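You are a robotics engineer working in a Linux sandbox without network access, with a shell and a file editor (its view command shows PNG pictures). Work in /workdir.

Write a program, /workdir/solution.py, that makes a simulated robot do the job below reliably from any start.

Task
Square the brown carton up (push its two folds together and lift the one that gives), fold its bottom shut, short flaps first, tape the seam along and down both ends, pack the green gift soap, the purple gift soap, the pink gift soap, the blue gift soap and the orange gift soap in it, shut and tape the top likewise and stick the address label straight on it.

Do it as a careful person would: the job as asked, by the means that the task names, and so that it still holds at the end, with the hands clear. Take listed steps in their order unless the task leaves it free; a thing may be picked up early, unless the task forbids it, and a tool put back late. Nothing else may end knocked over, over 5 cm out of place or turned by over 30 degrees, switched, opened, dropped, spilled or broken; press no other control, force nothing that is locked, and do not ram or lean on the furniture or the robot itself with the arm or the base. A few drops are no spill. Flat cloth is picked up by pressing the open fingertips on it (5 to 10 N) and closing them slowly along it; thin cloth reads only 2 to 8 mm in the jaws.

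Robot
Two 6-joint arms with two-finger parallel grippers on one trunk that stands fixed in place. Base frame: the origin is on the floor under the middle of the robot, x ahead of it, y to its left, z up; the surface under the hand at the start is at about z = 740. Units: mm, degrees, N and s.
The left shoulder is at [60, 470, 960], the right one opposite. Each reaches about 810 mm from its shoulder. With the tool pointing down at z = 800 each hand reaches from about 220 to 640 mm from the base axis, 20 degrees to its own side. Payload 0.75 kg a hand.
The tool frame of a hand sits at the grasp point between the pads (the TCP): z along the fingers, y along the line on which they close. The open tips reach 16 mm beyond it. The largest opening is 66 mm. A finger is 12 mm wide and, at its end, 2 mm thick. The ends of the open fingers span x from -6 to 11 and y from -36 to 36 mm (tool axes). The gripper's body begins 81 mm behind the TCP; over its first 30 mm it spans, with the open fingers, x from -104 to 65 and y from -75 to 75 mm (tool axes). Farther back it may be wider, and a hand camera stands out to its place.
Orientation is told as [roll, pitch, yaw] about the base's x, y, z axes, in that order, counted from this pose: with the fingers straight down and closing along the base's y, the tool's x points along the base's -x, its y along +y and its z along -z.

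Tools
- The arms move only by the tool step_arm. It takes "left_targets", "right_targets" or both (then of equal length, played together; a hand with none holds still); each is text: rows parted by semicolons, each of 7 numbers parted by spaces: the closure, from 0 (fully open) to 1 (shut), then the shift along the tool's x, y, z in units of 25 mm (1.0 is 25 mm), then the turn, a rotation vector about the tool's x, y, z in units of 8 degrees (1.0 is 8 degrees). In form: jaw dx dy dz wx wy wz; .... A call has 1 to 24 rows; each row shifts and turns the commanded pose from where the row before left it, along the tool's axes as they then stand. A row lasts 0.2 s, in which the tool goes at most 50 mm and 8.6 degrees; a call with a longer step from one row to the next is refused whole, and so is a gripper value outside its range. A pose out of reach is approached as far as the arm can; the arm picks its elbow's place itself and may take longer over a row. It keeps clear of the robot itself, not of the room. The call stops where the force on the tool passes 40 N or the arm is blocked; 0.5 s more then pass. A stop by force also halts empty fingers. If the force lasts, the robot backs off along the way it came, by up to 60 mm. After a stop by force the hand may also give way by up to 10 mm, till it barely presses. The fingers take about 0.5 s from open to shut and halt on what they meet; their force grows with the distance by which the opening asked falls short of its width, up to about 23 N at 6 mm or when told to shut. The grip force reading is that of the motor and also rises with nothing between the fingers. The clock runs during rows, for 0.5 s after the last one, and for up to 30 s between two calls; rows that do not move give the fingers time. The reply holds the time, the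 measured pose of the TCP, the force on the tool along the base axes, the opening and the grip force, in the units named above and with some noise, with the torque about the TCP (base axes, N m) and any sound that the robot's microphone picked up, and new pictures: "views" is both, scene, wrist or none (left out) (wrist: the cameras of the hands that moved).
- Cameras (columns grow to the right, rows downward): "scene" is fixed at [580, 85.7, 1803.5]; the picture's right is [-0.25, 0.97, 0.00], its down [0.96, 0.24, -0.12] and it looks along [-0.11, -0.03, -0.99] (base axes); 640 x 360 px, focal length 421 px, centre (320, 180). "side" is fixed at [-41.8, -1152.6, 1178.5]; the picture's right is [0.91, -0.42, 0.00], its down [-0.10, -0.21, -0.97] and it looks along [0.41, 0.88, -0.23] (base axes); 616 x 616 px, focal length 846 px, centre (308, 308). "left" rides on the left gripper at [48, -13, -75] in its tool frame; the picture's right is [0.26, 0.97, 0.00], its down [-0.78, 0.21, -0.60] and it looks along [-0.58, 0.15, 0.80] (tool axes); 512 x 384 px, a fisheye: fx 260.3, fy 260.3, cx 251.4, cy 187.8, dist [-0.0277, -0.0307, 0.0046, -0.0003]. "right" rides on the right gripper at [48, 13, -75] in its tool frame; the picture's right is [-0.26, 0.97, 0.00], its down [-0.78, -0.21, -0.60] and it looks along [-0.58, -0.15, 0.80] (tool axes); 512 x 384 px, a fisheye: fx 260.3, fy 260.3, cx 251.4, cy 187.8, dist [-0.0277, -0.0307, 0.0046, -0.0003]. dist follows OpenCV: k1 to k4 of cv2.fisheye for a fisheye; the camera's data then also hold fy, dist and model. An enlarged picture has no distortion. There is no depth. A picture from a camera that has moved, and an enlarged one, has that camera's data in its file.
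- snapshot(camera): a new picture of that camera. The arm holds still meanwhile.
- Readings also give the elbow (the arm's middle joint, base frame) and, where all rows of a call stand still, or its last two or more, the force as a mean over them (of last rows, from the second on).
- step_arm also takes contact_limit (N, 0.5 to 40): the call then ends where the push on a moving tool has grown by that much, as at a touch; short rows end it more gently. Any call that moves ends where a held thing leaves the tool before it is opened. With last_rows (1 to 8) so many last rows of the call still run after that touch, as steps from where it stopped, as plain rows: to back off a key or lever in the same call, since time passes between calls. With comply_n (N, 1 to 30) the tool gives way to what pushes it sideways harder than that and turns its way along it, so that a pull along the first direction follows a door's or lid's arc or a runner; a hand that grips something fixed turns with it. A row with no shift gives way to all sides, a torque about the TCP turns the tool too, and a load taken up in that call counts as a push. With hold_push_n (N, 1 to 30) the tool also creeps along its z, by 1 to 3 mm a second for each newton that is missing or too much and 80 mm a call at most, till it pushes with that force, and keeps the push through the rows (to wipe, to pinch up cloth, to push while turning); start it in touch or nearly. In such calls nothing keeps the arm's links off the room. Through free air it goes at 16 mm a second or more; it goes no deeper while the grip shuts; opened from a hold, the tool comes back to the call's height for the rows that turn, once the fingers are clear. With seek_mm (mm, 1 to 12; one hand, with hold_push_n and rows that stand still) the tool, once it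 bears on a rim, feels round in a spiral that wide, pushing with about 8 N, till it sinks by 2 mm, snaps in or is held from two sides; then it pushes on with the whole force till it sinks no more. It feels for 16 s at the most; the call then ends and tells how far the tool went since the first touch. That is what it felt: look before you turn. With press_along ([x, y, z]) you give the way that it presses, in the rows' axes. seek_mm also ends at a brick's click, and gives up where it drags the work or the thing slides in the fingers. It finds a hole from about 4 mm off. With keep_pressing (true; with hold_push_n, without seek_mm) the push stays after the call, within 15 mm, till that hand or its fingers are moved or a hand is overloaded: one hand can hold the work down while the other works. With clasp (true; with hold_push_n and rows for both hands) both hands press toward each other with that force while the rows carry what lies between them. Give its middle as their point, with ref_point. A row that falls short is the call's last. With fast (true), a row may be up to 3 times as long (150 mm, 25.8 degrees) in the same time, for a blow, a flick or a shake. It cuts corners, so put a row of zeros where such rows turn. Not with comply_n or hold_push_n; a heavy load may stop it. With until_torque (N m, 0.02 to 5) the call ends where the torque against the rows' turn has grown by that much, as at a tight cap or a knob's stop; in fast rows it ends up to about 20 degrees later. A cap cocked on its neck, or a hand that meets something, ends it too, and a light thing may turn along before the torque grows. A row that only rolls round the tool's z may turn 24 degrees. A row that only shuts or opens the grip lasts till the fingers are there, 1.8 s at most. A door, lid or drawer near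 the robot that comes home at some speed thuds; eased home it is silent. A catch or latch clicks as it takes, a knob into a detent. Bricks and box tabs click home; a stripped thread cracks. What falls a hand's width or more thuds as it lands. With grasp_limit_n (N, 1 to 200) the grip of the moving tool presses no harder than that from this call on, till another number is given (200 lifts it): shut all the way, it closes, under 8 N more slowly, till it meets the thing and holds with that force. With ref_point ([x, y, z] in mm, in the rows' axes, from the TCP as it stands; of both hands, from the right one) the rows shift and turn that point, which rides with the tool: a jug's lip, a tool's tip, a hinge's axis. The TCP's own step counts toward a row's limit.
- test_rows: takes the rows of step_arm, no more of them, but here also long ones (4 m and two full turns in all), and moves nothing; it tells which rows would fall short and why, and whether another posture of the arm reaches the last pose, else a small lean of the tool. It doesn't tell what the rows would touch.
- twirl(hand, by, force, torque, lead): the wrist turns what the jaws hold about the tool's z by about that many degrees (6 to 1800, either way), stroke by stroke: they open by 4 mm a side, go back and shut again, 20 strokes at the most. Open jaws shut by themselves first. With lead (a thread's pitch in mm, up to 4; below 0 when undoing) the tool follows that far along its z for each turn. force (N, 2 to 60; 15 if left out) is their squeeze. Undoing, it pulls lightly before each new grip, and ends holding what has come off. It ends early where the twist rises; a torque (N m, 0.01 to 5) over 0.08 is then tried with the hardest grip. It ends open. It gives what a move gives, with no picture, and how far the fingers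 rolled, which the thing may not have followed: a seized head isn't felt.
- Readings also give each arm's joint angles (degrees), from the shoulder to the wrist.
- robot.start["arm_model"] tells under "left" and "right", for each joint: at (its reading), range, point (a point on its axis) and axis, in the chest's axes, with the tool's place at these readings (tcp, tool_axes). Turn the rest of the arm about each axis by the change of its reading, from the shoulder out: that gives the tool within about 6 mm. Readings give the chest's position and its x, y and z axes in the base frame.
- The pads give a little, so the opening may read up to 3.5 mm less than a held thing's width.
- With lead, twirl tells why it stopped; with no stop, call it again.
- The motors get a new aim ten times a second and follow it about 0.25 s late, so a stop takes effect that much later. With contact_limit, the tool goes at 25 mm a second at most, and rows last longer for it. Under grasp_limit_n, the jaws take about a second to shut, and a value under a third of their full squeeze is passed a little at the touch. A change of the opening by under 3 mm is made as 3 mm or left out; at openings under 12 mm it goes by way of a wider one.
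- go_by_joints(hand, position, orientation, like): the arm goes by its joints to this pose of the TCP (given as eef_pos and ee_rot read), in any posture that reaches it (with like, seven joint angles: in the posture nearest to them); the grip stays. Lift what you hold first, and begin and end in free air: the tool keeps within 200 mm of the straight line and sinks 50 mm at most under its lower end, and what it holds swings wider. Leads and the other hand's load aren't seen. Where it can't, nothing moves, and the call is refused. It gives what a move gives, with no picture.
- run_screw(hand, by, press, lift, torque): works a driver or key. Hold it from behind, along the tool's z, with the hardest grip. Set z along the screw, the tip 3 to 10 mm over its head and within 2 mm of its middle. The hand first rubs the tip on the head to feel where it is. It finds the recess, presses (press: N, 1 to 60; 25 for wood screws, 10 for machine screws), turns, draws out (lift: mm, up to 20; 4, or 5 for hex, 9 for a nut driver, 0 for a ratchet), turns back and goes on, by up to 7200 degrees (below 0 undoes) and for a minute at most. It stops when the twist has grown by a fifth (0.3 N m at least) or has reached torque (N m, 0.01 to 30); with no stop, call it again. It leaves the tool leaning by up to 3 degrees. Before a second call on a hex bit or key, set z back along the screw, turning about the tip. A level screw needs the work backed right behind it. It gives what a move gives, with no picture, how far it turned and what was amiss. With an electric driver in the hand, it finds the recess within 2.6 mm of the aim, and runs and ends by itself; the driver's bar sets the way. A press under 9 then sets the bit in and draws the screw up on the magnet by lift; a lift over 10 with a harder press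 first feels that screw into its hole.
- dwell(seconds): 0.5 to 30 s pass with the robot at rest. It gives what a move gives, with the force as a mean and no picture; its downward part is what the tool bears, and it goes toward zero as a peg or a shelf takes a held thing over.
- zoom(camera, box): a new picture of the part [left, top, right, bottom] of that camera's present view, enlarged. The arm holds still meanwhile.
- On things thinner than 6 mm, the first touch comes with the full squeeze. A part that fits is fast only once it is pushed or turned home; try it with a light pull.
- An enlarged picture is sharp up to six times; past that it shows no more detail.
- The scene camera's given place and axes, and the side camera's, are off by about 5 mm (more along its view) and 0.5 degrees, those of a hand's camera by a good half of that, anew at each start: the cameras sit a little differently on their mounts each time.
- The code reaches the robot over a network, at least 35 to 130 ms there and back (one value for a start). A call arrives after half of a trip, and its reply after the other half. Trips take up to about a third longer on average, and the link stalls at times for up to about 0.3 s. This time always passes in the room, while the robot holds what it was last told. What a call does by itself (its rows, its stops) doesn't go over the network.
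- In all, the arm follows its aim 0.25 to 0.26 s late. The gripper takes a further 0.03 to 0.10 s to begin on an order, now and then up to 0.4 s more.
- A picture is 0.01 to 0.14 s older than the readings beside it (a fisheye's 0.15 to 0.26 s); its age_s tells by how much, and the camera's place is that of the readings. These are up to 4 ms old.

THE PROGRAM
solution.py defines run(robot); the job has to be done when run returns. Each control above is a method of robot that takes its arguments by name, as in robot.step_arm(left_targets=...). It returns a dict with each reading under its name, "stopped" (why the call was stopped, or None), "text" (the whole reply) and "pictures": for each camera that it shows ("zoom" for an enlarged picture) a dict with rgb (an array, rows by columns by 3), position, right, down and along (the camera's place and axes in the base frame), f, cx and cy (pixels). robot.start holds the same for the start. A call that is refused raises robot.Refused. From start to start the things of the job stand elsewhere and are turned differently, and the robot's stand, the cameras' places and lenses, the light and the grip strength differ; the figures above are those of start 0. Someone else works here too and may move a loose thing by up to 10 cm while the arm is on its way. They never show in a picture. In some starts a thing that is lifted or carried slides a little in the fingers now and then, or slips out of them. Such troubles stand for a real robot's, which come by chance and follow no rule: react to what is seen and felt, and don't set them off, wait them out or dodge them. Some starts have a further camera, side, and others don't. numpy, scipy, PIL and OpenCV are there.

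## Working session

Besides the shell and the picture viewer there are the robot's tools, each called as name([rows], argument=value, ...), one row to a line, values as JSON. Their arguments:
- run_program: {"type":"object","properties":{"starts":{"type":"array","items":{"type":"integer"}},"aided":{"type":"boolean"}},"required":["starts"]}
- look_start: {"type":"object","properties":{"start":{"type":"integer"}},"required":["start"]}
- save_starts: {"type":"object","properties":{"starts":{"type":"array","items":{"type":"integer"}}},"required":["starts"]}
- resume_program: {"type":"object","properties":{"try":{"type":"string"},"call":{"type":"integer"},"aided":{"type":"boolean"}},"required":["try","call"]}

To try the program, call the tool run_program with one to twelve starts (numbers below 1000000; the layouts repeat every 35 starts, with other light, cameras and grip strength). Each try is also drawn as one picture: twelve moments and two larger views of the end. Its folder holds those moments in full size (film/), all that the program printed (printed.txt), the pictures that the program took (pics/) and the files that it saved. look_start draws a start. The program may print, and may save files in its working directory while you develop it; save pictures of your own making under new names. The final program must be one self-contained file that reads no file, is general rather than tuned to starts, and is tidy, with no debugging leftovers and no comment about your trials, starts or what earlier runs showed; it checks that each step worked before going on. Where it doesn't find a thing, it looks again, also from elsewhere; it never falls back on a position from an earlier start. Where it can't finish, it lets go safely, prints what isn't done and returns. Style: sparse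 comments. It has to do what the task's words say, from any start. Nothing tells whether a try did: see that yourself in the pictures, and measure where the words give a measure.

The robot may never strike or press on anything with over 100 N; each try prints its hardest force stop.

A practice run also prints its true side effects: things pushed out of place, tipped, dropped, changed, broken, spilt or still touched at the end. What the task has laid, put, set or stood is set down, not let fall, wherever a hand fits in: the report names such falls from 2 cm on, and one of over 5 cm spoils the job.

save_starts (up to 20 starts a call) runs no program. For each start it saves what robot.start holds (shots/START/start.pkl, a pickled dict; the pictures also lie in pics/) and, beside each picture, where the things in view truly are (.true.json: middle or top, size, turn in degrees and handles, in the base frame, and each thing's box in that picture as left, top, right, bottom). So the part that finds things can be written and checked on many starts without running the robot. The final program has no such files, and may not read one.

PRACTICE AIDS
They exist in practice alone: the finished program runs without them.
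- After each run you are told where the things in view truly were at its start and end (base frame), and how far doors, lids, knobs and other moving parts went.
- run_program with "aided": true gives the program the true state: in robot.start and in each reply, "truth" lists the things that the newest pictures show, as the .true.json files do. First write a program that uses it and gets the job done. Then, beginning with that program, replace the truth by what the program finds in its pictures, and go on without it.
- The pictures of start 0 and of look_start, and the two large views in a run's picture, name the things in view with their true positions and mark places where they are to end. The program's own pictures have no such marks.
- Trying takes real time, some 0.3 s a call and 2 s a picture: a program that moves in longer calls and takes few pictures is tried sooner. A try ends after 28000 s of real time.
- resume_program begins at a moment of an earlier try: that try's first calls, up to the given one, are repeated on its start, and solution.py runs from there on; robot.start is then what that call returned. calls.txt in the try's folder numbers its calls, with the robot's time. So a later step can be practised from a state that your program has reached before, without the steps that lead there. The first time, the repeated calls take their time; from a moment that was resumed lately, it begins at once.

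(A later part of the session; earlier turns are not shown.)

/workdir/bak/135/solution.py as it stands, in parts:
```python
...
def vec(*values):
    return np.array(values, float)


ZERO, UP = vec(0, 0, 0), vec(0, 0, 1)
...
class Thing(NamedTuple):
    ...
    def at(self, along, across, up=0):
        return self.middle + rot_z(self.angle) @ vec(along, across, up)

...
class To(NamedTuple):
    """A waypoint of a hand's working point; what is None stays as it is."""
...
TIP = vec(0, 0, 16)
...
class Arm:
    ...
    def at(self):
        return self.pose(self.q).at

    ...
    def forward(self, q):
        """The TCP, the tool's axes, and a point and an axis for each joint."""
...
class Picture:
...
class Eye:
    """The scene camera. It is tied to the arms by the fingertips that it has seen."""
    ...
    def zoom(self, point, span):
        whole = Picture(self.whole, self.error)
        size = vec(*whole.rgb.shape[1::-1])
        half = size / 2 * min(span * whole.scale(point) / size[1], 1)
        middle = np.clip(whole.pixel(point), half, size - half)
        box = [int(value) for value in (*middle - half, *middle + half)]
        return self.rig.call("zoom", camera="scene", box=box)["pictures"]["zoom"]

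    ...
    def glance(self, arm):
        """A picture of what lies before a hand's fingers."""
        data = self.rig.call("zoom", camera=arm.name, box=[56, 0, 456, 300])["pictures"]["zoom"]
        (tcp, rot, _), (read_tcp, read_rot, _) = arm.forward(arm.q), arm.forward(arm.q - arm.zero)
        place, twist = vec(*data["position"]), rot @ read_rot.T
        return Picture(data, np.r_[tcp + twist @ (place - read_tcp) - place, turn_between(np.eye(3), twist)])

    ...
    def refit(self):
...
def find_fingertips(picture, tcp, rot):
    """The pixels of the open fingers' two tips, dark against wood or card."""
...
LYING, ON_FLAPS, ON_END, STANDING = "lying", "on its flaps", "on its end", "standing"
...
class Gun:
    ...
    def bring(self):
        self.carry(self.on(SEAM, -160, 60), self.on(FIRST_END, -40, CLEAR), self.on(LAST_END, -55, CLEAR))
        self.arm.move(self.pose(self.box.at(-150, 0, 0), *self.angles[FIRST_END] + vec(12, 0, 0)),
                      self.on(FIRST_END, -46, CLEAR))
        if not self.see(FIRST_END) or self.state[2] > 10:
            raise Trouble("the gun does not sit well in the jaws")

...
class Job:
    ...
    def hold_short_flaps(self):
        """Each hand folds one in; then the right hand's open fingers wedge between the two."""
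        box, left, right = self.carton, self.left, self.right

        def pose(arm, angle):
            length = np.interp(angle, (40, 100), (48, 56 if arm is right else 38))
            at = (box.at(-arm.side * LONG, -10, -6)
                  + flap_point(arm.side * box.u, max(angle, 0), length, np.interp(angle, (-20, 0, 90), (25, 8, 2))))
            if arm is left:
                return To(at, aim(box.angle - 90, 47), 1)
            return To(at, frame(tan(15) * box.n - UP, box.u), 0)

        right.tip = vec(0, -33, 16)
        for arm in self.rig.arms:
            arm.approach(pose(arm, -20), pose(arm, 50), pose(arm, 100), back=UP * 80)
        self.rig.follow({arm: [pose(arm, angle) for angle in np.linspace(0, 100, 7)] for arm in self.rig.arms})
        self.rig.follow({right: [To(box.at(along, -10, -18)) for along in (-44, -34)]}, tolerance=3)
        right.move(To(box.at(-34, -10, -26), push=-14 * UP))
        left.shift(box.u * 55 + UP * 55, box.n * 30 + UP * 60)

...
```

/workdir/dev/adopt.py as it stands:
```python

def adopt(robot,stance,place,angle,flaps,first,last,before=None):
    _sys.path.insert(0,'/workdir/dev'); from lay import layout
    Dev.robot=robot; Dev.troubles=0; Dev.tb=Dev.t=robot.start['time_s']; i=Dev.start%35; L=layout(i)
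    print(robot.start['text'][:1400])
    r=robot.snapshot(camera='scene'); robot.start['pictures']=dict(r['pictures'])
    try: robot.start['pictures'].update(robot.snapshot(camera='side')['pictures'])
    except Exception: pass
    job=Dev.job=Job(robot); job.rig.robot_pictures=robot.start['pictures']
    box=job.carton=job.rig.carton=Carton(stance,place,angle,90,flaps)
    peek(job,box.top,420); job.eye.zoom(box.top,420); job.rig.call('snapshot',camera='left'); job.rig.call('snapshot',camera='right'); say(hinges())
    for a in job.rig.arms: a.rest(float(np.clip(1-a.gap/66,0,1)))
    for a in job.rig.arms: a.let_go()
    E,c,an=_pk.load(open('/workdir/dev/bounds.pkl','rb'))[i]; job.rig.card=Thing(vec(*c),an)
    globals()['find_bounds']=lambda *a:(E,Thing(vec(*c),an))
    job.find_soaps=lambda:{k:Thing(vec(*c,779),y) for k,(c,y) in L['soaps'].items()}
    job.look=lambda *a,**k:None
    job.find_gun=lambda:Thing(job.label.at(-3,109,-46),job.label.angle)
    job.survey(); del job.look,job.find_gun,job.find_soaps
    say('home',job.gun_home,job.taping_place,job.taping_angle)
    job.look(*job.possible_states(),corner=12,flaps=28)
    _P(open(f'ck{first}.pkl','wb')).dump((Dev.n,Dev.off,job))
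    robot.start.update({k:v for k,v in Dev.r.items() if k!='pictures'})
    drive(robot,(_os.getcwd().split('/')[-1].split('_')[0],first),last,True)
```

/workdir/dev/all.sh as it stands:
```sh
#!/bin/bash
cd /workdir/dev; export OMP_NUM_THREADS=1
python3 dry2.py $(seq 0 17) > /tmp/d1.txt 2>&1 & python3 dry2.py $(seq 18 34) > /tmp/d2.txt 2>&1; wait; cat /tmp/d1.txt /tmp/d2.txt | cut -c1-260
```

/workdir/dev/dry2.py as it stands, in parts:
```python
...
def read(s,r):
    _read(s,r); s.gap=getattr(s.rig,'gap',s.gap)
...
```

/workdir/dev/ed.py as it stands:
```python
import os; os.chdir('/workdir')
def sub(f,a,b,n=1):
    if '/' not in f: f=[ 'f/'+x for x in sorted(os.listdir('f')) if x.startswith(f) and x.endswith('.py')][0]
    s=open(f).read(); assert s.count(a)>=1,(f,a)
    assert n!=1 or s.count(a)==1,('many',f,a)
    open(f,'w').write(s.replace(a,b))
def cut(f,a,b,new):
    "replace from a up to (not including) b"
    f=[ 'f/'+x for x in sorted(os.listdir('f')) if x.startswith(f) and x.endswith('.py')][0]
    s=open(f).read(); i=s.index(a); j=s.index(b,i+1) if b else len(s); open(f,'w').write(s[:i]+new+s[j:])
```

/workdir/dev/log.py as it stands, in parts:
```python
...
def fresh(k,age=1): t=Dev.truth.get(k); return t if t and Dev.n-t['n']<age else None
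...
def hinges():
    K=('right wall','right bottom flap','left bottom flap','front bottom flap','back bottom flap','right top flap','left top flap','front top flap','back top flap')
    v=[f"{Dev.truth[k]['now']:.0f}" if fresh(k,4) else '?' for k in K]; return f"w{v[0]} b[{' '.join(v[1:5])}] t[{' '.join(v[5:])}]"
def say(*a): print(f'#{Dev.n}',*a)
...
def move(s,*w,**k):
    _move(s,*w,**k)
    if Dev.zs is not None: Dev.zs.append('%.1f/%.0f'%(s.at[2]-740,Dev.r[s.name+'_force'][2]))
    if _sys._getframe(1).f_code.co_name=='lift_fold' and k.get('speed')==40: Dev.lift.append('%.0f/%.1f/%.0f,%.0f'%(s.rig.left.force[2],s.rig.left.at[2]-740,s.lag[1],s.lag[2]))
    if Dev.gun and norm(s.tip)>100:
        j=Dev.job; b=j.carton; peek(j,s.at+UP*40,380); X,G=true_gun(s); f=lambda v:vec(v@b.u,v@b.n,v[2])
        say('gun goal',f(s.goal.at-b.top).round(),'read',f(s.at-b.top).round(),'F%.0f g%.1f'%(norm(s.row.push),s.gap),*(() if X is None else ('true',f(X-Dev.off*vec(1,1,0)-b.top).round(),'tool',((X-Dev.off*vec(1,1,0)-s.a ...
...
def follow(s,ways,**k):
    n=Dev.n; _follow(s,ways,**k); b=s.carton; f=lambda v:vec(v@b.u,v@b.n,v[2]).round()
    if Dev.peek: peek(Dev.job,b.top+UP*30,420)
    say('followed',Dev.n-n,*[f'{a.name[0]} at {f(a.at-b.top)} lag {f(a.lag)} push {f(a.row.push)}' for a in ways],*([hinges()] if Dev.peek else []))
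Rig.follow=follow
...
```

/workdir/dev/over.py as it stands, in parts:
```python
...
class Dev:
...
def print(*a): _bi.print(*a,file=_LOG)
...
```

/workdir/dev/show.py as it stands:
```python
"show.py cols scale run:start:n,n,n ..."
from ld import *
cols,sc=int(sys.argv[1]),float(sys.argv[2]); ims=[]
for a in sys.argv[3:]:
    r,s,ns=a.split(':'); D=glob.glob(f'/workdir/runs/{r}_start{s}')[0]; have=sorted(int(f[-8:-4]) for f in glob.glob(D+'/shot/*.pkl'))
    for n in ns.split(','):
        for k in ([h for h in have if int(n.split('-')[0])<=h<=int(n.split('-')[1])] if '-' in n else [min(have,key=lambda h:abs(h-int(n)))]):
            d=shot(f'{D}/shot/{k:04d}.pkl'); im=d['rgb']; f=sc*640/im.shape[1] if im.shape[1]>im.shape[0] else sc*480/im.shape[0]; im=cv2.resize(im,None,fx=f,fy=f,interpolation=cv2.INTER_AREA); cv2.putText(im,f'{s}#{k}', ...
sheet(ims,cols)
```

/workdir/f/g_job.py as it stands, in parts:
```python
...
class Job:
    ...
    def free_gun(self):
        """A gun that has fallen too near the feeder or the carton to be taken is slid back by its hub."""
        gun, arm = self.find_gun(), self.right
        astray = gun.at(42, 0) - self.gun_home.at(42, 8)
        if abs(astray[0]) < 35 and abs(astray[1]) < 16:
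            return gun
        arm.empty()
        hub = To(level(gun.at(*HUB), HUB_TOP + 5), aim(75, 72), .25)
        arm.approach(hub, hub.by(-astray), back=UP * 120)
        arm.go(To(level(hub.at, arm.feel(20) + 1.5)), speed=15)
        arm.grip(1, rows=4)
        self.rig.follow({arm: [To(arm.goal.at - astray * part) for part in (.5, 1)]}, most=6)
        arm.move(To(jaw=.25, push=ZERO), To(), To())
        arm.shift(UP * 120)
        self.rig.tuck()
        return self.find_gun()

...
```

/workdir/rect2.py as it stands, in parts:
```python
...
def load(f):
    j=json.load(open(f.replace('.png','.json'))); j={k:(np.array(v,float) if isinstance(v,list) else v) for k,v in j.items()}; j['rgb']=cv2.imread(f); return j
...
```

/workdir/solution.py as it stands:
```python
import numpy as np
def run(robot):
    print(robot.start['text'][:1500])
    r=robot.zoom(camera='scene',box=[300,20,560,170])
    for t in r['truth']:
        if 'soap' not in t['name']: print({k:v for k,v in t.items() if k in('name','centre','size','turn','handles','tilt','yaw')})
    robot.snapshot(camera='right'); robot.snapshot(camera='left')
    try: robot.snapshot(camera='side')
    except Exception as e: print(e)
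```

```bash
cd /workdir/dev; for o in "aim(90, 68, 180)" "aim(70, 66, 180)" "aim(105, 68, 180)"; do python3 - "$o" <<'E'
import re,sys
s=open('/workdir/f/g_job.py').read(); s=re.sub(r'HUB_TOP \+ 5\), aim\([^)]*\)','HUB_TOP + 5), '+sys.argv[1],s); open('/workdir/f/g_job.py','w').write(s)
E
echo $o; FALL=1 ./all.sh | sed 's/.*clear//; s/| | near//; s/ t[0-9]* *//' | tr '\n' ';'; echo; done
```

```text
aim(90, 68, 180)
 59 | 0; 84 | 1; 999 | 2; 19 | 3; 25 | 4; 72 | 5; 69 | 6; 20 | 7; 49 | 8; 53 | 9; 106 | 10; 999 | 11; 68 | 12; 54 | 13; 45 | 14; 999 | 15; 10 | 16; 36 | 17; 21 | 18; 61 | 19; 999 | 20; 22 | 21; 36 | 22; 48 | 23; 24 | 24; 18 | 25; 41 | 26; 77 | 27; 134 | 28; 999 | 29; 35 | 30; 13 | 31; 21 | 32; 999 | 33; 20 | 34;
aim(70, 66, 180)
 44 | 0; 87 | 1; 999 | 2; 20 | 3; 26 | 4; 58 | 5; 58 | 6; 17 | 7; 36 | 8; 39 | 9; 94 | 10; 999 | 11; 66 | 12; 51 | 13; 31 | 14; 999 | 15; 15 | 16; 25 | 17; 22 | 18; 49 | 19; 999 | 20; 22 | 21; 29 | 22; 41 | 23; 22 | 24; 18 | 25; 29 | 26; 78 | 27; 119 | 28; 999 | 29; 32 | 30; 12 | 31; 25 | 32; 999 | 33; 17 | 34;
aim(105, 68, 180)
 73 | 0; 84 | 1; 999 | 2; 15 | 3; 24 | 4; 87 | 5; 69 | 6; 21 | 7; 64 | 8; 58 | 9; 109 | 10; 999 | 11; 70 | 12; 53 | 13; 60 | 14; 999 | 15; 6 | 16; 35 | 17; 26 | 18; 69 | 19; 999 | 20; 17 | 21; 39 | 22; 51 | 23; 26 | 24; 17 | 25; 40 | 26; 78 | 27; 147 | 28; 999 | 29; 34 | 30; 11 | 31; 29 | 32; 999 | 33; 17 | 34;
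```

```bash
cd /workdir; sed -i 's/aim(105, 68, 180)/aim(90, 68, 180)/' f/g_job.py; cat f/*.py dev/over.py dev/log.py dev/adopt.py > solution.py; cat >> solution.py <<'E'

_fg=Job.free_gun
def free_gun(s):
    g=_fg(s); say('free_gun',g,'home',s.gun_home,fresh('red tape gun',3)); return g
Job.free_gun=free_gun
_tg=Job.take_gun
def take_gun(s,g):
    gun=_tg(s,g); gun.bring(); raise RuntimeError('enough')
Job.take_gun=take_gun
def run(robot):
    if Dev.start==179: adopt(robot,ON_FLAPS,(380,-46),50,(90,90,52,52),5,5)
    else: adopt(robot,STANDING,(389,-44),58,(59,59,0,-27),16,16)
E
python3 -m py_compile solution.py
```

```text
(no output)
```

resume_program(try="144_start179", call=281, aided=true)

```text
start 179: the program crashed; ended at 530 s after 15 calls; force stops 2, the hardest at 42 N; side effects: parcel back bottom is still touched; parcel front bottom is still touched; picture: runs/146_start179/film.png
truly, at the start (base frame, mm): brown carton middle [445.0, 102.0, 742.0], turned -100.0 degrees; green gift soap middle [506.0, 351.0, 764.0], turned 96.0 degrees; brown carton inside top [406.0, 109.0, 818.0], turned -100.0 degrees; purple gift soap middle [501.0, 461.0, 764.0], turned 89.0 degrees; pink gift soap middle [421.0, 347.0, 764.0], turned 91.0 degrees; blue gift soap middle [416.0, 457.0, 764.0], turned 98.0 degrees; orange gift soap middle [333.0, 398.0, 764.0], turned 95.0 degrees; address label middle [380.0, -380.0, 824.0], turned -91.0 degrees; brown carton back bottom flap middle [337.0, -31.0, 751.0], turned to 0.0 degrees (shut 90.0, open 0.0); brown carton back wall middle [420.0, -46.0, 751.0], turned to 178.0 degrees (shut 90.0, open 0.0); brown carton front bottom flap middle [363.0, 116.0, 742.0], turned to 0.0 degrees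 (shut 90.0, open 0.0); brown carton left bottom flap middle [373.0, 150.0, 748.0], turned to 0.0 degrees (shut 90.0, open 0.0); brown carton back top flap middle [502.0, -60.0, 751.0], turned to 0.0 degrees (shut 90.0, open 0.0); brown carton left wall middle [451.0, 137.0, 748.0], turned to 2.0 degrees (shut 90.0, open 0.0); brown carton front top flap middle [528.0, 88.0, 742.0], turned to 0.0 degrees (shut 90.0, open 0.0); brown carton left top flap middle [530.0, 123.0, 748.0], turned to 0.0 degrees (shut 90.0, open 0.0)
truly, at the end (base frame, mm): brown carton middle [340.0, -101.0, 861.0], turned -42.0 degrees; green gift soap middle [506.0, 351.0, 764.0], turned 96.0 degrees; brown carton inside top [391.0, -43.0, 901.0], turned -42.0 degrees; purple gift soap middle [501.0, 461.0, 764.0], turned 89.0 degrees; pink gift soap middle [421.0, 347.0, 764.0], turned 91.0 degrees; blue gift soap middle [416.0, 457.0, 764.0], turned 98.0 degrees; orange gift soap middle [333.0, 398.0, 764.0], turned 95.0 degrees; address label middle [380.0, -380.0, 824.0], turned -91.0 degrees; brown carton back bottom flap middle [421.0, -19.0, 908.0], turned to 89.3 degrees (shut 90.0, open 0.0); brown carton back wall middle [447.0, 10.0, 861.0], turned to 92.5 degrees (shut 90.0, open 0.0); brown carton left bottom flap middle [337.0, 3.0, 901.0], turned to 94.0 degrees (shut 90.0, open 0.0); brown carton right bottom flap middle [449.0, -93.0, 903.0], turned to 90.7 degrees (shut 90.0, open 0.0); brown carton front bottom flap middle [359.0, -79.0, 932.0], turned to 49.5 degrees (shut 90.0, open 0.0); brown carton left wall middle [310.0, 29.0, 861.0], turned to 87.5 degrees (shut 90.0, open 0.0); brown carton back top flap middle [446.0, 9.0, 778.0], turned to 2.1 degrees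 (shut 90.0, open 0.0); brown carton right wall middle [477.0, -120.0, 861.0], turned to 87.5 degrees (shut 90.0, open 0.0)
truly, parts that move: brown carton back bottom flap turns from 90 (shut) to 0 (open) degrees: 0 at the start, 0 to 90.3 on the way, 89.3 at the end; brown carton back wall turns from 90 (shut) to 0 (open) degrees: 178 at the start, 92.5 to 178 on the way, 92.5 at the end; brown carton front bottom flap turns from 90 (shut) to 0 (open) degrees: 0 at the start, 0 to 85.6 on the way, 49.5 at the end; brown carton left bottom flap turns from 90 (shut) to 0 (open) degrees: 0 at the start, 0 to 94.1 on the way, 94 at the end; brown carton back top flap turns from 90 (shut) to 0 (open) degrees: 0 at the start, 0 to 2.1 on the way, 2.1 at the end; brown carton left wall turns from 90 (shut) to 0 (open) degrees: 2 at the start, 2 to 87.5 on the way, 87.5 at the end; brown carton front top flap turns from 90 (shut) to 0 (open) degrees: 0 at the start, 0 to 1.5 on the way, 1.5 at the end; brown carton left top flap turns from 90 (shut) to 0 (open) degrees: 0 at the start, 0 to 0 on the way, -0 at the end
Traceback (most recent call last):
  File "solution.py", line 2202, in run
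    if Dev.start==179: adopt(robot,ON_FLAPS,(380,-46),50,(90,90,52,52),5,5)
                       ~~~~~^^^^^^^^^^^^^^^^^^^^^^^^^^^^^^^^^^^^^^^^^^^^^^^
  File "solution.py", line 2186, in adopt
    job.survey(); del job.look,job.find_gun,job.find_soaps
    ~~~~~~~~~~^^
  File "solution.py", line 1258, in survey
    self.eye.survey()
    ~~~~~~~~~~~~~~~^^
  File "solution.py", line 658, in survey
    self.show(arm, q)
    ~~~~~~~~~^^^^^^^^
  File "solution.py", line 665, in show
    arm.glide(arm.route(vec(*q)))
    ~~~~~~~~~^^^^^^^^^^^^^^^^^^^^
  File "solution.py", line 380, in glide
    self.rig.play({self: self.sweep(pending, speed)})
    ~~~~~~~~~~~~~^^^^^^^^^^^^^^^^^^^^^^^^^^^^^^^^^^^^
  File "solution.py", line 503, in play
    short = re.search(r"the arm can: row (\d+)", self.call("step_arm", views="none", **targets, **options)["text"])
                                                 ~~~~~~~~~^^^^^^^^^^^^^^^^^^^^^^^^^^^^^^^^^^^^^^^^^^^^^^^^
  File "solution.py", line 2015, in _logged
    try: return _call(self,tool,**k)
                ~~~~~^^^^^^^^^^^^^^^
  File "solution.py", line 491, in call
    raise Trouble(reply["stopped"])
<run_path>.Trouble: stopped in row 8 (left hand): the force on the tool passed its limit at 42 N (the readings are from after the stop); the commanded pose is now the measured one
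```

resume_program(try="144_start178", call=643, aided=true)

```text
start 178: the program crashed; ended at 1144 s after 14 calls; force stops 1, the hardest at 40 N; side effects: parcel back top is still touched; picture: runs/147_start178/film.png
truly, at the start (base frame, mm): brown carton middle [445.0, 65.0, 742.0], turned -90.0 degrees; green gift soap middle [340.0, 258.0, 764.0], turned -5.0 degrees; brown carton inside top [405.0, 65.0, 818.0], turned -90.0 degrees; purple gift soap middle [449.0, 242.0, 764.0], turned -13.0 degrees; pink gift soap middle [353.0, 342.0, 764.0], turned -11.0 degrees; blue gift soap middle [461.0, 326.0, 764.0], turned -3.0 degrees; orange gift soap middle [420.0, 418.0, 764.0], turned -6.0 degrees; address label middle [362.0, -396.0, 824.0], turned -90.0 degrees; brown carton back bottom flap middle [361.0, -85.0, 751.0], turned to 0.0 degrees (shut 90.0, open 0.0); brown carton front bottom flap middle [361.0, 65.0, 742.0], turned to 0.0 degrees (shut 90.0, open 0.0); brown carton left bottom flap middle [365.0, 100.0, 748.0], turned to 0.0 degrees (shut 90.0, open 0.0); brown carton back wall middle [445.0, -85.0, 751.0], turned to 178.0 degrees (shut 90.0, open 0.0); soap board middle [407.0, 334.0, 744.0], turned -9.0 degrees; brown carton left wall middle [445.0, 100.0, 748.0], turned to 2.0 degrees (shut 90.0, open 0.0); brown carton back top flap middle [529.0, -85.0, 751.0], turned to 0.0 degrees (shut 90.0, open 0.0); brown carton front top flap middle [529.0, 65.0, 742.0], turned to 0.0 degrees (shut 90.0, open 0.0)
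truly, at the end (base frame, mm): brown carton middle [346.0, -121.0, 787.0], turned 145.0 degrees; brown carton inside top [391.0, -58.0, 748.0], turned 145.0 degrees; pink gift soap middle [371.0, -76.0, 758.0], turned -125.0 degrees; blue gift soap middle [415.0, -107.0, 792.0], turned -122.0 degrees; orange gift soap middle [326.0, -42.0, 792.0], turned -122.0 degrees; address label middle [362.0, -396.0, 824.0], turned -90.0 degrees; brown carton back top flap middle [429.0, 8.0, 871.0], turned to 0.5 degrees (shut 90.0, open 0.0); brown carton right top flap middle [325.0, -10.0, 846.0], turned to 64.0 degrees (shut 90.0, open 0.0); brown carton back wall middle [430.0, 9.0, 787.0], turned to 92.6 degrees (shut 90.0, open 0.0); brown carton left top flap middle [454.0, -104.0, 852.0], turned to 54.1 degrees (shut 90.0, open 0.0); brown carton right wall middle [297.0, 8.0, 787.0], turned to 87.4 degrees (shut 90.0, open 0.0); brown carton back bottom flap middle [408.0, -23.0, 742.0], turned to 90.0 degrees (shut 90.0, open 0.0); brown carton front top flap middle [337.0, -135.0, 867.0], turned to -26.7 degrees (shut 90.0, open 0.0); brown carton left wall middle [480.0, -120.0, 787.0], turned to 87.4 degrees (shut 90.0, open 0.0); brown carton right bottom flap middle [329.0, -12.0, 745.0], turned to 89.7 degrees (shut 90.0, open 0.0); brown carton left bottom flap middle [447.0, -100.0, 745.0], turned to 89.7 degrees (shut 90.0, open 0.0)
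truly, parts that move: brown carton back bottom flap turns from 90 (shut) to 0 (open) degrees: 0 at the start, -1.6 to 90.4 on the way, 90 at the end; brown carton front bottom flap turns from 90 (shut) to 0 (open) degrees: 0 at the start, -8.4 to 90.4 on the way, 90 at the end; brown carton left bottom flap turns from 90 (shut) to 0 (open) degrees: 0 at the start, 0 to 155.7 on the way, 89.7 at the end; brown carton back wall turns from 90 (shut) to 0 (open) degrees: 178 at the start, 45 to 178 on the way, 92.6 at the end; brown carton left wall turns from 90 (shut) to 0 (open) degrees: 2 at the start, 2 to 135 on the way, 87.4 at the end; brown carton back top flap turns from 90 (shut) to 0 (open) degrees: 0 at the start, -59.9 to 17.7 on the way, 0.5 at the end; brown carton front top flap turns from 90 (shut) to 0 (open) degrees: 0 at the start, -55.2 to 2.9 on the way, -26.7 at the end; brown carton left top flap turns from 90 (shut) to 0 (open) degrees: 0 at the start, 0 to 105.8 on the way, 54.1 at the end
Traceback (most recent call last):
  File "solution.py", line 2203, in run
    else: adopt(robot,STANDING,(389,-44),58,(59,59,0,-27),16,16)
          ~~~~~^^^^^^^^^^^^^^^^^^^^^^^^^^^^^^^^^^^^^^^^^^^^^^^^^
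  File "solution.py", line 2186, in adopt
    job.survey(); del job.look,job.find_gun,job.find_soaps
    ~~~~~~~~~~^^
  File "solution.py", line 1258, in survey
    self.eye.survey()
    ~~~~~~~~~~~~~~~^^
  File "solution.py", line 658, in survey
    self.show(arm, q)
    ~~~~~~~~~^^^^^^^^
  File "solution.py", line 665, in show
    arm.glide(arm.route(vec(*q)))
    ~~~~~~~~~^^^^^^^^^^^^^^^^^^^^
  File "solution.py", line 380, in glide
    self.rig.play({self: self.sweep(pending, speed)})
    ~~~~~~~~~~~~~^^^^^^^^^^^^^^^^^^^^^^^^^^^^^^^^^^^^
  File "solution.py", line 503, in play
    short = re.search(r"the arm can: row (\d+)", self.call("step_arm", views="none", **targets, **options)["text"])
                                                 ~~~~~~~~~^^^^^^^^^^^^^^^^^^^^^^^^^^^^^^^^^^^^^^^^^^^^^^^^
  File "solution.py", line 2015, in _logged
    try: return _call(self,tool,**k)
                ~~~~~^^^^^^^^^^^^^^^
  File "solution.py", line 491, in call
    raise Trouble(reply["stopped"])
<run_path>.Trouble: stopped in row 5 (left hand): the force on the tool passed its limit at 40 N (the readings are from after the stop); the commanded pose is now the measured one
```

```bash
cd /workdir; tail -n +20 runs/146_start179/log.txt | cut -c1-330; cat runs/147_start178/log.txt | cut -c1-220
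```

```text
chest axes: [[1.0, 0.0, 0.0002], [0.0, 1.0, -0.0002], [-0.0002, 0.0002, 1.0]]
stops so far: 1, the hardest at 40 N
stopped in row 3 (right hand): the force on the tool passed its limit at 40 N (the readings are from after the stop); the commanded pose is now the measured one
#4 w? b[? 94 85 87] t[? -0 ? ?]
#13 STOP stopped in row 8 (left hand): the force on the tool passed its limit at 42 N (th
#13 FORCE l 9 [ 2. -8.  2.] [ 68.  46.  67. -75.  82.  74.] ['survey', 'show', 'glide']
time_s: 1121.7
left_eef_pos: [392.1, 40.8, 895.6]
left_ee_rot: [-3.0, -52.2, -75.6]
left_force: [3.0, 15.9, 7.7]
left_wrist_torque: [0.27, -0.22, 0.27]
left_finger_gap: 0.0
left_finger_force: 26.5
left_joint angles: [42.1, 24.2, 0.0, 105.3, 81.4, 29.0, -102.9]
left_elbow: [192.1, 351.0, 1208.8]
right_eef_pos: [373.2, -62.1, 831.1]
right_ee_rot: [4.7, -14.7, 50.8]
right_force: [-9.9, -8.9, 24.4]
right_wrist_torque: [0.16, 0.03, 0.07]
right_finger_gap: 64.1
right_finger_force: 0.2
right_joint angles: [50.6, 32.0, 0.0, 90.1, 6.9, 43.5, -5.2]
right_elbow: [193.0, -307.9, 1183.1]
left joints allow a turn about the tool's z of: [70.0, -280.0]
chest position: [-0.3, 0.2, 959.9]
chest axes: [[1.0, 0.0, 0.0004], [0.0, 1.0, -0.0002], [-0.0004, 0.0002, 1.0]]
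#4 w? b[90 ? 90 90] t[107 63 -27 11]
#12 STOP stopped in row 5 (left hand): the force on the tool passed its limit at 40 N (th
#12 FORCE l 4 [ 1. -3.  2.] [ 68.  47.  67. -75.  83.  74.] ['survey', 'show', 'glide']
```

```bash
cd /workdir; ls runs/147_start178/shot runs/147_start178/pics; cd dev; python3 show.py 2 1 147:178:1-4
```

```text
runs/147_start178/pics:
703_scene.json
703_scene.png
704_side.json
704_side.png
705_zoom.json
705_zoom.png
706_zoom.json
706_zoom.png
707_left.json
707_left.png
708_right.json
708_right.png

runs/147_start178/shot:
0001.pkl
0002.pkl
0003.pkl
0004.pkl
```

View /workdir/v/a.png

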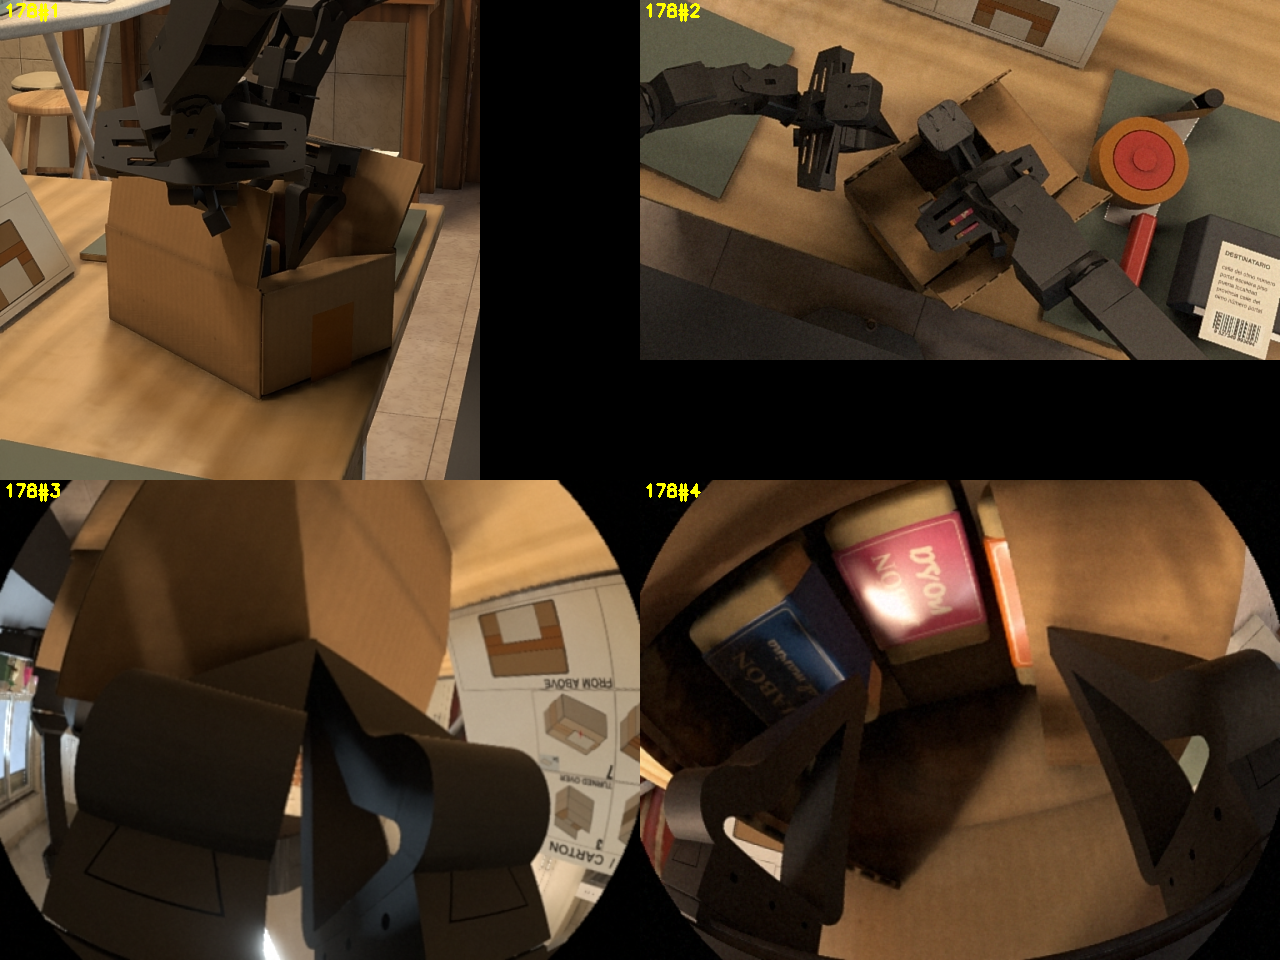

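```bash
cd /workdir; for d in runs/143_start* runs/142_start1[4-7]*; do echo -n "${d:5} "; awk '/== 16 fold the top/{f=1} /== 17/{f=0} f' $d/log.txt | grep -E "followed|look" | sed -n '1,2p;$p' | sed -E 's/^#[0-9]+ //; s/followed//; s/\. */ /g; s/\[ +/[/g; s/ +\]/]/g; s/ +/ /g; s/look standi \[[^]]*\]//; s/true-est.*//' | tr '\n' ';' | cut -c1-250; echo; done; python3 - <<'E'
import pickle
s=pickle.load(open('/workdir/runs/147_start178/shot/0002.pkl','rb'))
for t in s['truth']: print(t['name'],t.get('centre',t.get('top')),t.get('yaw'),t.get('now'))
E
```

```text
143_start127  19 l at [70 -10 -4] lag [3 0 -7] push [7 1 -10] r at [-55 -12 -16] lag [-1 2 2] push [1 -0 -2]; 2 r at [-34 -10 -20] lag [0 0 2] push [1 0 -1]; moved [4 -4 -2] ;

143_start140  16 l at [72 -9 -5] lag [2 -1 -6] push [5 1 -11] r at [-54 -12 -17] lag [-2 2 3] push [0 0 -2]; 4 r at [-29 -10 -20] lag [-5 0 2] push [-1 1 1]; moved [5 -2 -1] ;

143_start143  17 l at [71 -6 -9] lag [3 -4 -2] push [-3 -2 -14] r at [-59 -9 -11] lag [3 -1 -3] push [0 -2 -7]; 6 r at [-18 -13 -20] lag [-16 3 2] push [0 1 -15]; moved [-1 -5 -1] ;

143_start144  18 l at [71 -9 -6] lag [3 -1 -5] push [8 2 -9] r at [-53 -10 -15] lag [-3 -0 1] push [1 0 -4]; 4 r at [-30 -10 -17] lag [-4 0 -1] push [-1 1 -3]; moved [1 -3 -1] ;

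143_start146  17 l at [71 -9 -5] lag [3 -1 -5] push [0 -1 -14] r at [-56 -11 -15] lag [0 1 1] push [1 1 -3]; 4 r at [-28 -10 -19] lag [-6 -0 1] push [-1 1 -1]; moved [4 -6 0] ;

143_start149  17 l at [72 -10 -5] lag [2 0 -5] push [3 0 -8] r at [-55 -10 -15] lag [-1 0 1] push [1 -2 -3]; 4 r at [-27 -10 -18] lag [-7 0 0] push [-1 -0 -2]; moved [7 -1 -2] ;

143_start150  16 l at [73 -11 -9] lag [0 1 -1] push [2 -1 -8] r at [-53 -10 -14] lag [-3 -0 1] push [-0 -1 -5]; 5 r at [-29 -11 -21] lag [-5 1 3] push [-1 2 -1]; moved [11 -2 -4] ;

143_start151  19 l at [71 -12 -4] lag [3 2 -7] push [4 0 -11] r at [-59 -10 -13] lag [3 -0 -0] push [0 2 -5]; 5 r at [-26 -12 -18] lag [-8 2 -0] push [-1 2 -6]; moved [4 -4 -1] ;

143_start157  16 l at [71 -7 -6] lag [3 -3 -4] push [4 0 -10] r at [-52 -10 -15] lag [-4 0 1] push [1 -1 -3]; 4 r at [-28 -11 -19] lag [-6 1 1] push [-1 0 -3]; moved [4 -4 -2] ;

143_start158  15 l at [69 -5 -5] lag [5 -5 -5] push [1 -1 -12] r at [-54 -10 -14] lag [-2 0 0] push [1 1 -5]; 4 r at [-28 -10 -19] lag [-6 0 1] push [-1 2 -5]; moved [3 -4 0] ;

143_start162  17 l at [71 -11 -4] lag [3 1 -7] push [6 2 -10] r at [-58 -10 -13] lag [2 0 -1] push [-1 2 -5]; 6 r at [-25 -10 -18] lag [-9 -0 0] push [-2 1 -3]; moved [7 -2 -2] ;

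143_start174  17 l at [71 -8 -6] lag [3 -2 -5] push [-0 -1 -11] r at [-52 -11 -17] lag [-4 1 3] push [1 1 -4]; 5 r at [-30 -10 -18] lag [-4 -0 0] push [-1 -0 -2]; moved [3 -3 -1] ;

142_start141  16 l at [72 -10 -4] lag [2 0 -7] push [-1 -2 -14] r at [-57 -10 -14] lag [1 0 -0] push [-0 0 -4]; 5 r at [-30 -10 -18] lag [-4 -0 -0] push [-1 1 -4]; moved [5 -7 -2] ;

142_start142  18 l at [71 -8 -7] lag [3 -2 -3] push [-2 -2 -14] r at [-56 -12 -15] lag [0 2 1] push [0 0 -6]; 4 r at [-28 -11 -21] lag [-6 1 3] push [-2 1 -3]; moved [7 -2 -2] ;

142_start147  17 l at [72 -8 -6] lag [2 -2 -5] push [6 1 -11] r at [-53 -12 -14] lag [-3 2 1] push [1 2 -6]; 6 r at [-25 -10 -18] lag [-9 -0 0] push [-1 2 -10]; moved [5 -1 -1] ;

142_start152  17 l at [71 -8 -6] lag [3 -2 -4] push [4 -0 -9] r at [-54 -10 -15] lag [-2 0 1] push [1 -2 -2]; 4 r at [-29 -11 -20] lag [-5 1 2] push [-1 -1 -0]; moved [6 -7 -1] ;

142_start159  19 l at [70 -10 -3] lag [4 -0 -8] push [4 -0 -12] r at [-61 -11 -11] lag [5 1 -3] push [2 -1 -6]; 5 r at [-20 -10 -18] lag [-14 0 -0] push [-1 2 -12]; moved [-2 -4 -1] ;

142_start168  19 l at [71 -11 -3] lag [3 1 -8] push [9 1 -9] r at [-53 -9 -14] lag [-3 -1 0] push [1 -2 1]; 4 r at [-30 -10 -17] lag [-4 0 -1] push [-1 -1 -0]; moved [8 -8 -2] ;

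142_start170  17 l at [71 -9 -5] lag [3 -1 -6] push [4 -0 -11] r at [-55 -10 -14] lag [-1 0 0] push [0 -0 -5]; 6 r at [-25 -12 -19] lag [-9 2 1] push [-2 1 -7]; moved [4 -4 -1] ;

142_start172  17 l at [71 -10 -5] lag [3 -0 -6] push [6 1 -9] r at [-57 -10 -14] lag [1 0 0] push [-2 -1 -4]; 6 r at [-23 -11 -21] lag [-11 1 3] push [-0 1 -6]; moved [-2 -2 -1] ;

142_start173  17 l at [72 -7 -8] lag [2 -3 -2] push [3 0 -12] r at [-54 -11 -15] lag [-2 1 2] push [1 -1 -3]; 4 r at [-28 -10 -20] lag [-6 0 2] push [-0 0 -0]; moved [11 -4 -4] ;

brown carton [345.0, -115.0, 787.0] 144.0 None
green gift soap [424.0, -112.0, 762.0] -127.0 None
brown carton inside [391.0, -53.0, 748.0] 144.0 None
purple gift soap [312.0, -29.0, 762.0] -123.0 None
pink gift soap [371.0, -70.0, 758.0] -126.0 None
blue gift soap [415.0, -103.0, 792.0] -123.0 None
orange gift soap [326.0, -35.0, 795.0] -125.0 None
address label [362.0, -396.0, 824.0] -90.0 None
brown carton back top flap [427.0, 7.0, 871.0] None 10.7
brown carton right top flap [328.0, -6.0, 818.0] None 107.3
brown carton front top flap [335.0, -129.0, 867.0] None -26.7
brown carton front bottom flap [368.0, -84.0, 742.0] None 90.0
brown carton left top flap [450.0, -98.0, 847.0] None 62.9
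brown carton back wall [431.0, 13.0, 787.0] None 92.5
brown carton back bottom flap [408.0, -18.0, 742.0] None 90.0
brown carton right bottom flap [330.0, -6.0, 745.0] None 89.7
```

```bash
cd /workdir; grep -l "followed.*t\[" runs/*/log.txt runs/*/printed.txt 2>/dev/null | while read f; do awk '/fold the top/{f=1} /tape the top/{f=0} f' $f | grep "followed" | head -3 | sed -E 's/\. */ /g; s/\[ +/[/g; s/ +\]/]/g; s/ +/ /g; s/push[^]]*\]//g; s/w[0-9?]+ b\[[^]]*\]//' | tr '\n' ';' | sed "s|^|$f |"; echo; done | grep -v '^$' | cut -c1-330 | tail -20
```

```text
runs/108_start20/log.txt #486 followed 18 l at [71 -7 -7] lag [2 -3 -4]  r at [-58 -10 -14] lag [2 0 0]   t[106 102 -29 -3];#491 followed 5 r at [-30 -9 -19] lag [-4 -1 1]   t[? 93 -29 -3];#511 followed 14 l at [50 26 19] lag [-0 3 -3]   t[? 95 -29 75];
```

```bash
cd /workdir; ls runs/144_start179/pics | head -40 | tr '\n' ' '; cat runs/144_start179/pics/0*_zoom.json | head -c 900; echo; sed -n 1,38p f/c_pic.py; head -42 runs/144_start179/calls.txt | awk '{printf "%s %s | ", $1,$4}'
```

```text
000_left.json 000_left.png 000_right.json 000_right.png 000_scene.json 000_scene.png 000_side.json 000_side.png 010_zoom.json 010_zoom.png 014_zoom.json 014_zoom.png 020_zoom.json 020_zoom.png 024_zoom.json 024_zoom.png 028_zoom.json 028_zoom.png 035_zoom.json 035_zoom.png 039_zoom.json 039_zoom.png 045_zoom.json 045_zoom.png 049_zoom.json 049_zoom.png 053_zoom.json 053_zoom.png 056_zoom.json 056_zoom.png 057_zoom.json 057_zoom.png 063_zoom.json 063_zoom.png 065_zoom.json 065_zoom.png 066_scene.json 066_scene.png 067_zoom.json 067_zoom.png {"position": [143.3, 163.7, 1826.0], "right": [-0.3499, -0.9368, 0.0], "down": [-0.9204, 0.3438, -0.1861], "along": [0.1743, -0.0651, -0.9825], "f": 1887.8, "cx": 340.0, "cy": 450.0, "age_s":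 0.056}{"position": [143.3, 163.7, 1826.0], "right": [-0.3499, -0.9368, 0.0], "down": [-0.9204, 0.3438, -0.1861], "along": [0.1743, -0.0651, -0.9825], "f": 1941.7, "cx": 68.0, "cy": 375.4, "age_s": 0.075}{"position": [143.3, 163.7, 1826.0], "right": [-0.3499, -0.9368, 0.0], "down": [-0.9204, 0.3438, -0.1861], "along": [0.1743, -0.0651, -0.9825], "f": 1964.5, "cx": 109.3, "cy": 468.8, "age_s": 0.072}{"position": [143.3, 163.7, 1826.0], "right": [-0.3499, -0.9368, 0.0], "down": [-0.9204, 0.3438, -0.1861], "along": [0.1743, -0.0651, -0.9825], "f": 1941.7, "cx": 73.1, "cy": 390.9, "age_s": 0.081}{"position": [143.3, 163.7, 1826.0], "right": [-0.3499, -0.9368, 0.0], "down": [-0.9204, 0.3438, -0.1861], "al
# ---------------------------------------------------------------------------------------- pictures

class Picture:
    def __init__(self, data, error=np.zeros(6)):
        self.rgb = np.asarray(data["rgb"])
        self.place = vec(*data["position"]) + error[:3]
        self.axes = np.array([data[name] for name in ("right", "down", "along")], float) @ turn(error[3:]).T
        self.focal, self.centre = data["f"], vec(data["cx"], data["cy"])

    def pixel(self, points):
        local = (points - self.place) @ self.axes.T
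        return self.centre + self.focal * local[..., :2] / np.maximum(local[..., 2:], 1)

    def scale(self, point):
        """Pixels to the millimetre."""
        return self.focal / ((point - self.place) @ self.axes[2])

    def point(self, pixels, z):
        rays = (pixels - self.centre) / self.focal @ self.axes[:2] + self.axes[2]
        return self.place + rays * (z - self.place[2]) / rays[..., 2:]

    def colours(self, points):
        return cv2.remap(self.rgb, np.float32(self.pixel(points)), None, cv2.INTER_LINEAR,
                         borderMode=cv2.BORDER_REPLICATE).astype(np.float32)


def grid(centre, angle, half_length, half_width, step):
    """Level points round `centre`: rows follow each other along `angle`, columns to the left of it."""
    along, across = (np.arange(-half, half + step / 2, step)[:, None] for half in (half_length, half_width))
    return centre + (along * heading(angle))[:, None] + across * heading(angle + 90)


def polygon(corners, shape):
    mask = np.zeros(shape, np.uint8)
    cv2.fillConvexPoly(mask, cv2.convexHull(np.round(corners * 16).astype(np.int32)), 255, cv2.LINE_AA, 4)
    return mask.astype(np.float32) / 255


1 go_by_joints | 2 go_by_joints | 3 step_arm | 4 step_arm | 5 step_arm | 6 step_arm | 7 step_arm | 8 zoom | 9 step_arm | 10 step_arm | 11 zoom | 12 step_arm | 13 go_by_joints | 14 step_arm | 15 step_arm | 16 zoom | 17 step_arm | 18 step_arm | 19 zoom | 20 step_arm | 21 step_arm | 22 zoom | 23 step_arm | 24 step_arm | 25 step_arm | 26 step_arm | 27 zoom | 28 step_arm | 29 step_arm | 30 zoom | 31 step_arm | 32 go_by_joints | 33 step_arm | 34 step_arm | 35 zoom | 36 step_arm | 37 step_arm | 38 zoom | 39 step_arm | 40 step_arm | 41 zoom | 42 step_arm | 
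```

```bash
cd /workdir/dev; python3 - <<'E'
from ed import *
sub('dev/adopt.py','''    job.look=lambda *a,**k:None
''','''    job.look=lambda *a,**k:None
    def offline():
        import glob
        P=sorted(glob.glob(f'/workdir/runs/{ADOPT}_start{Dev.start}/pics/0*_zoom.png'))[:10]
        for k,p in enumerate(P):
            arm=job.rig.arms[k//5]; q=vec(*Eye.SHOWN[k%5]); data=dict(_js.load(open(p[:-3]+'json')),rgb=cv2.imread(p)[...,::-1].copy())
            px=find_fingertips(Picture(data,job.eye.error),*arm.forward(q)[:2])
            if px is not None: job.eye.sights.append((arm,q,data,px)); job.eye.refit()
        say('zero',job.left.zero,job.right.zero,len(job.eye.sights))
    job.eye.survey=offline
''')
sub('dev/adopt.py','def adopt(','ADOPT=144\ndef adopt(')
sub('h','''        self.rig.follow({right: [To(box.at(along, -10, -18)) for along in (-44, -34)]}, tolerance=3)
        right.move(To(box.at(-34, -10, -26), push=-14 * UP))''','''        right.tip = TIP
        self.rig.follow({right: [To(box.at(along, -10, -18)) for along in (-13, -5)]}, tolerance=3)
        right.move(To(box.at(-4, -10, -26), push=-14 * UP))''')
E
cat >> /workdir/dev/log.py <<'E'

_hs=Job.hold_short_flaps
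def hold_short_flaps(s):
    _hs(s); b=s.carton; s.eye.zoom(b.top,380); s.eye.glance(s.right); t=fresh('inside',3)
    say('wedge',((s.right.at-b.top)@b.u).round(),(s.right.at-b.top)[2].round(),'carton moved u',t and ((vec(*t['top'])-Dev.off-b.top)@b.u).round(),hinges())
Job.hold_short_flaps=hold_short_flaps
E
cd /workdir; cat f/*.py dev/over.py dev/log.py dev/adopt.py > solution.py; cat >> solution.py <<'E'

_fg=Job.free_gun
def free_gun(s):
    g=_fg(s); say('free_gun',g,'home',s.gun_home,fresh('red tape gun',3)); return g
Job.free_gun=free_gun
_tg=Job.take_gun
def take_gun(s,g):
    gun=_tg(s,g); gun.bring(); raise RuntimeError('enough')
Job.take_gun=take_gun
def run(robot):
    if Dev.start==179: adopt(robot,ON_FLAPS,(380,-46),50,(90,90,52,52),5,5)
    else: adopt(robot,STANDING,(389,-44),58,(59,59,0,-27),16,16)
E
python3 -m py_compile solution.py
```

```text
(no output)
```

resume_program(try="144_start178", call=643, aided=true)

```text
start 178: the program crashed; ended at 1136 s after 15 calls; force stops 0; side effects: none; picture: runs/148_start178/film.png
truly, at the start (base frame, mm): brown carton middle [445.0, 65.0, 742.0], turned -90.0 degrees; green gift soap middle [340.0, 258.0, 764.0], turned -5.0 degrees; brown carton inside top [405.0, 65.0, 818.0], turned -90.0 degrees; purple gift soap middle [449.0, 242.0, 764.0], turned -13.0 degrees; pink gift soap middle [353.0, 342.0, 764.0], turned -11.0 degrees; blue gift soap middle [461.0, 326.0, 764.0], turned -3.0 degrees; orange gift soap middle [420.0, 418.0, 764.0], turned -6.0 degrees; address label middle [362.0, -396.0, 824.0], turned -90.0 degrees; brown carton back bottom flap middle [361.0, -85.0, 751.0], turned to 0.0 degrees (shut 90.0, open 0.0); brown carton front bottom flap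 middle [361.0, 65.0, 742.0], turned to 0.0 degrees (shut 90.0, open 0.0); brown carton left bottom flap middle [365.0, 100.0, 748.0], turned to 0.0 degrees (shut 90.0, open 0.0); brown carton back wall middle [445.0, -85.0, 751.0], turned to 178.0 degrees (shut 90.0, open 0.0); soap board middle [407.0, 334.0, 744.0], turned -9.0 degrees; brown carton left wall middle [445.0, 100.0, 748.0], turned to 2.0 degrees (shut 90.0, open 0.0); brown carton back top flap middle [529.0, -85.0, 751.0], turned to 0.0 degrees (shut 90.0, open 0.0); brown carton front top flap middle [529.0, 65.0, 742.0], turned to 0.0 degrees (shut 90.0, open 0.0)
truly, at the end (base frame, mm): brown carton middle [345.0, -120.0, 787.0], turned 145.0 degrees; green gift soap middle [424.0, -115.0, 762.0], turned -126.0 degrees; brown carton inside top [390.0, -57.0, 748.0], turned 145.0 degrees; pink gift soap middle [370.0, -75.0, 758.0], turned -125.0 degrees; blue gift soap middle [414.0, -106.0, 792.0], turned -122.0 degrees; address label middle [362.0, -396.0, 824.0], turned -90.0 degrees
truly, parts that move: brown carton back bottom flap turns from 90 (shut) to 0 (open) degrees: 0 at the start, 0 to 90 on the way, 90 at the end; brown carton front bottom flap turns from 90 (shut) to 0 (open) degrees: 0 at the start, 0 to 90 on the way, 90 at the end; brown carton left bottom flap turns from 90 (shut) to 0 (open) degrees: 0 at the start, 0 to 0 on the way, 0 at the end; brown carton back wall turns from 90 (shut) to 0 (open) degrees: 178 at the start, 92.5 to 178 on the way, 92.6 at the end; brown carton left wall turns from 90 (shut) to 0 (open) degrees: 2 at the start, 2 to 87.4 on the way, 87.4 at the end; brown carton back top flap turns from 90 (shut) to 0 (open) degrees: 0 at the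 start, 0 to 10.7 on the way, -0 at the end; brown carton front top flap turns from 90 (shut) to 0 (open) degrees: 0 at the start, -26.7 to 0 on the way, -26.7 at the end; brown carton right top flap turns from 90 (shut) to 0 (open) degrees: 107.2 at the start, 64.1 to 107.3 on the way, 64.1 at the end
Traceback (most recent call last):
  File "solution.py", line 2220, in run
    else: adopt(robot,STANDING,(389,-44),58,(59,59,0,-27),16,16)
          ~~~~~^^^^^^^^^^^^^^^^^^^^^^^^^^^^^^^^^^^^^^^^^^^^^^^^^
  File "solution.py", line 2206, in adopt
    _P(open(f'ck{first}.pkl','wb')).dump((Dev.n,Dev.off,job))
    ~~~~~~~~~~~~~~~~~~~~~~~~~~~~~~~~~~~~^^^^^^^^^^^^^^^^^^^^^
AttributeError: Can't get local object 'adopt.<locals>.offline'
```

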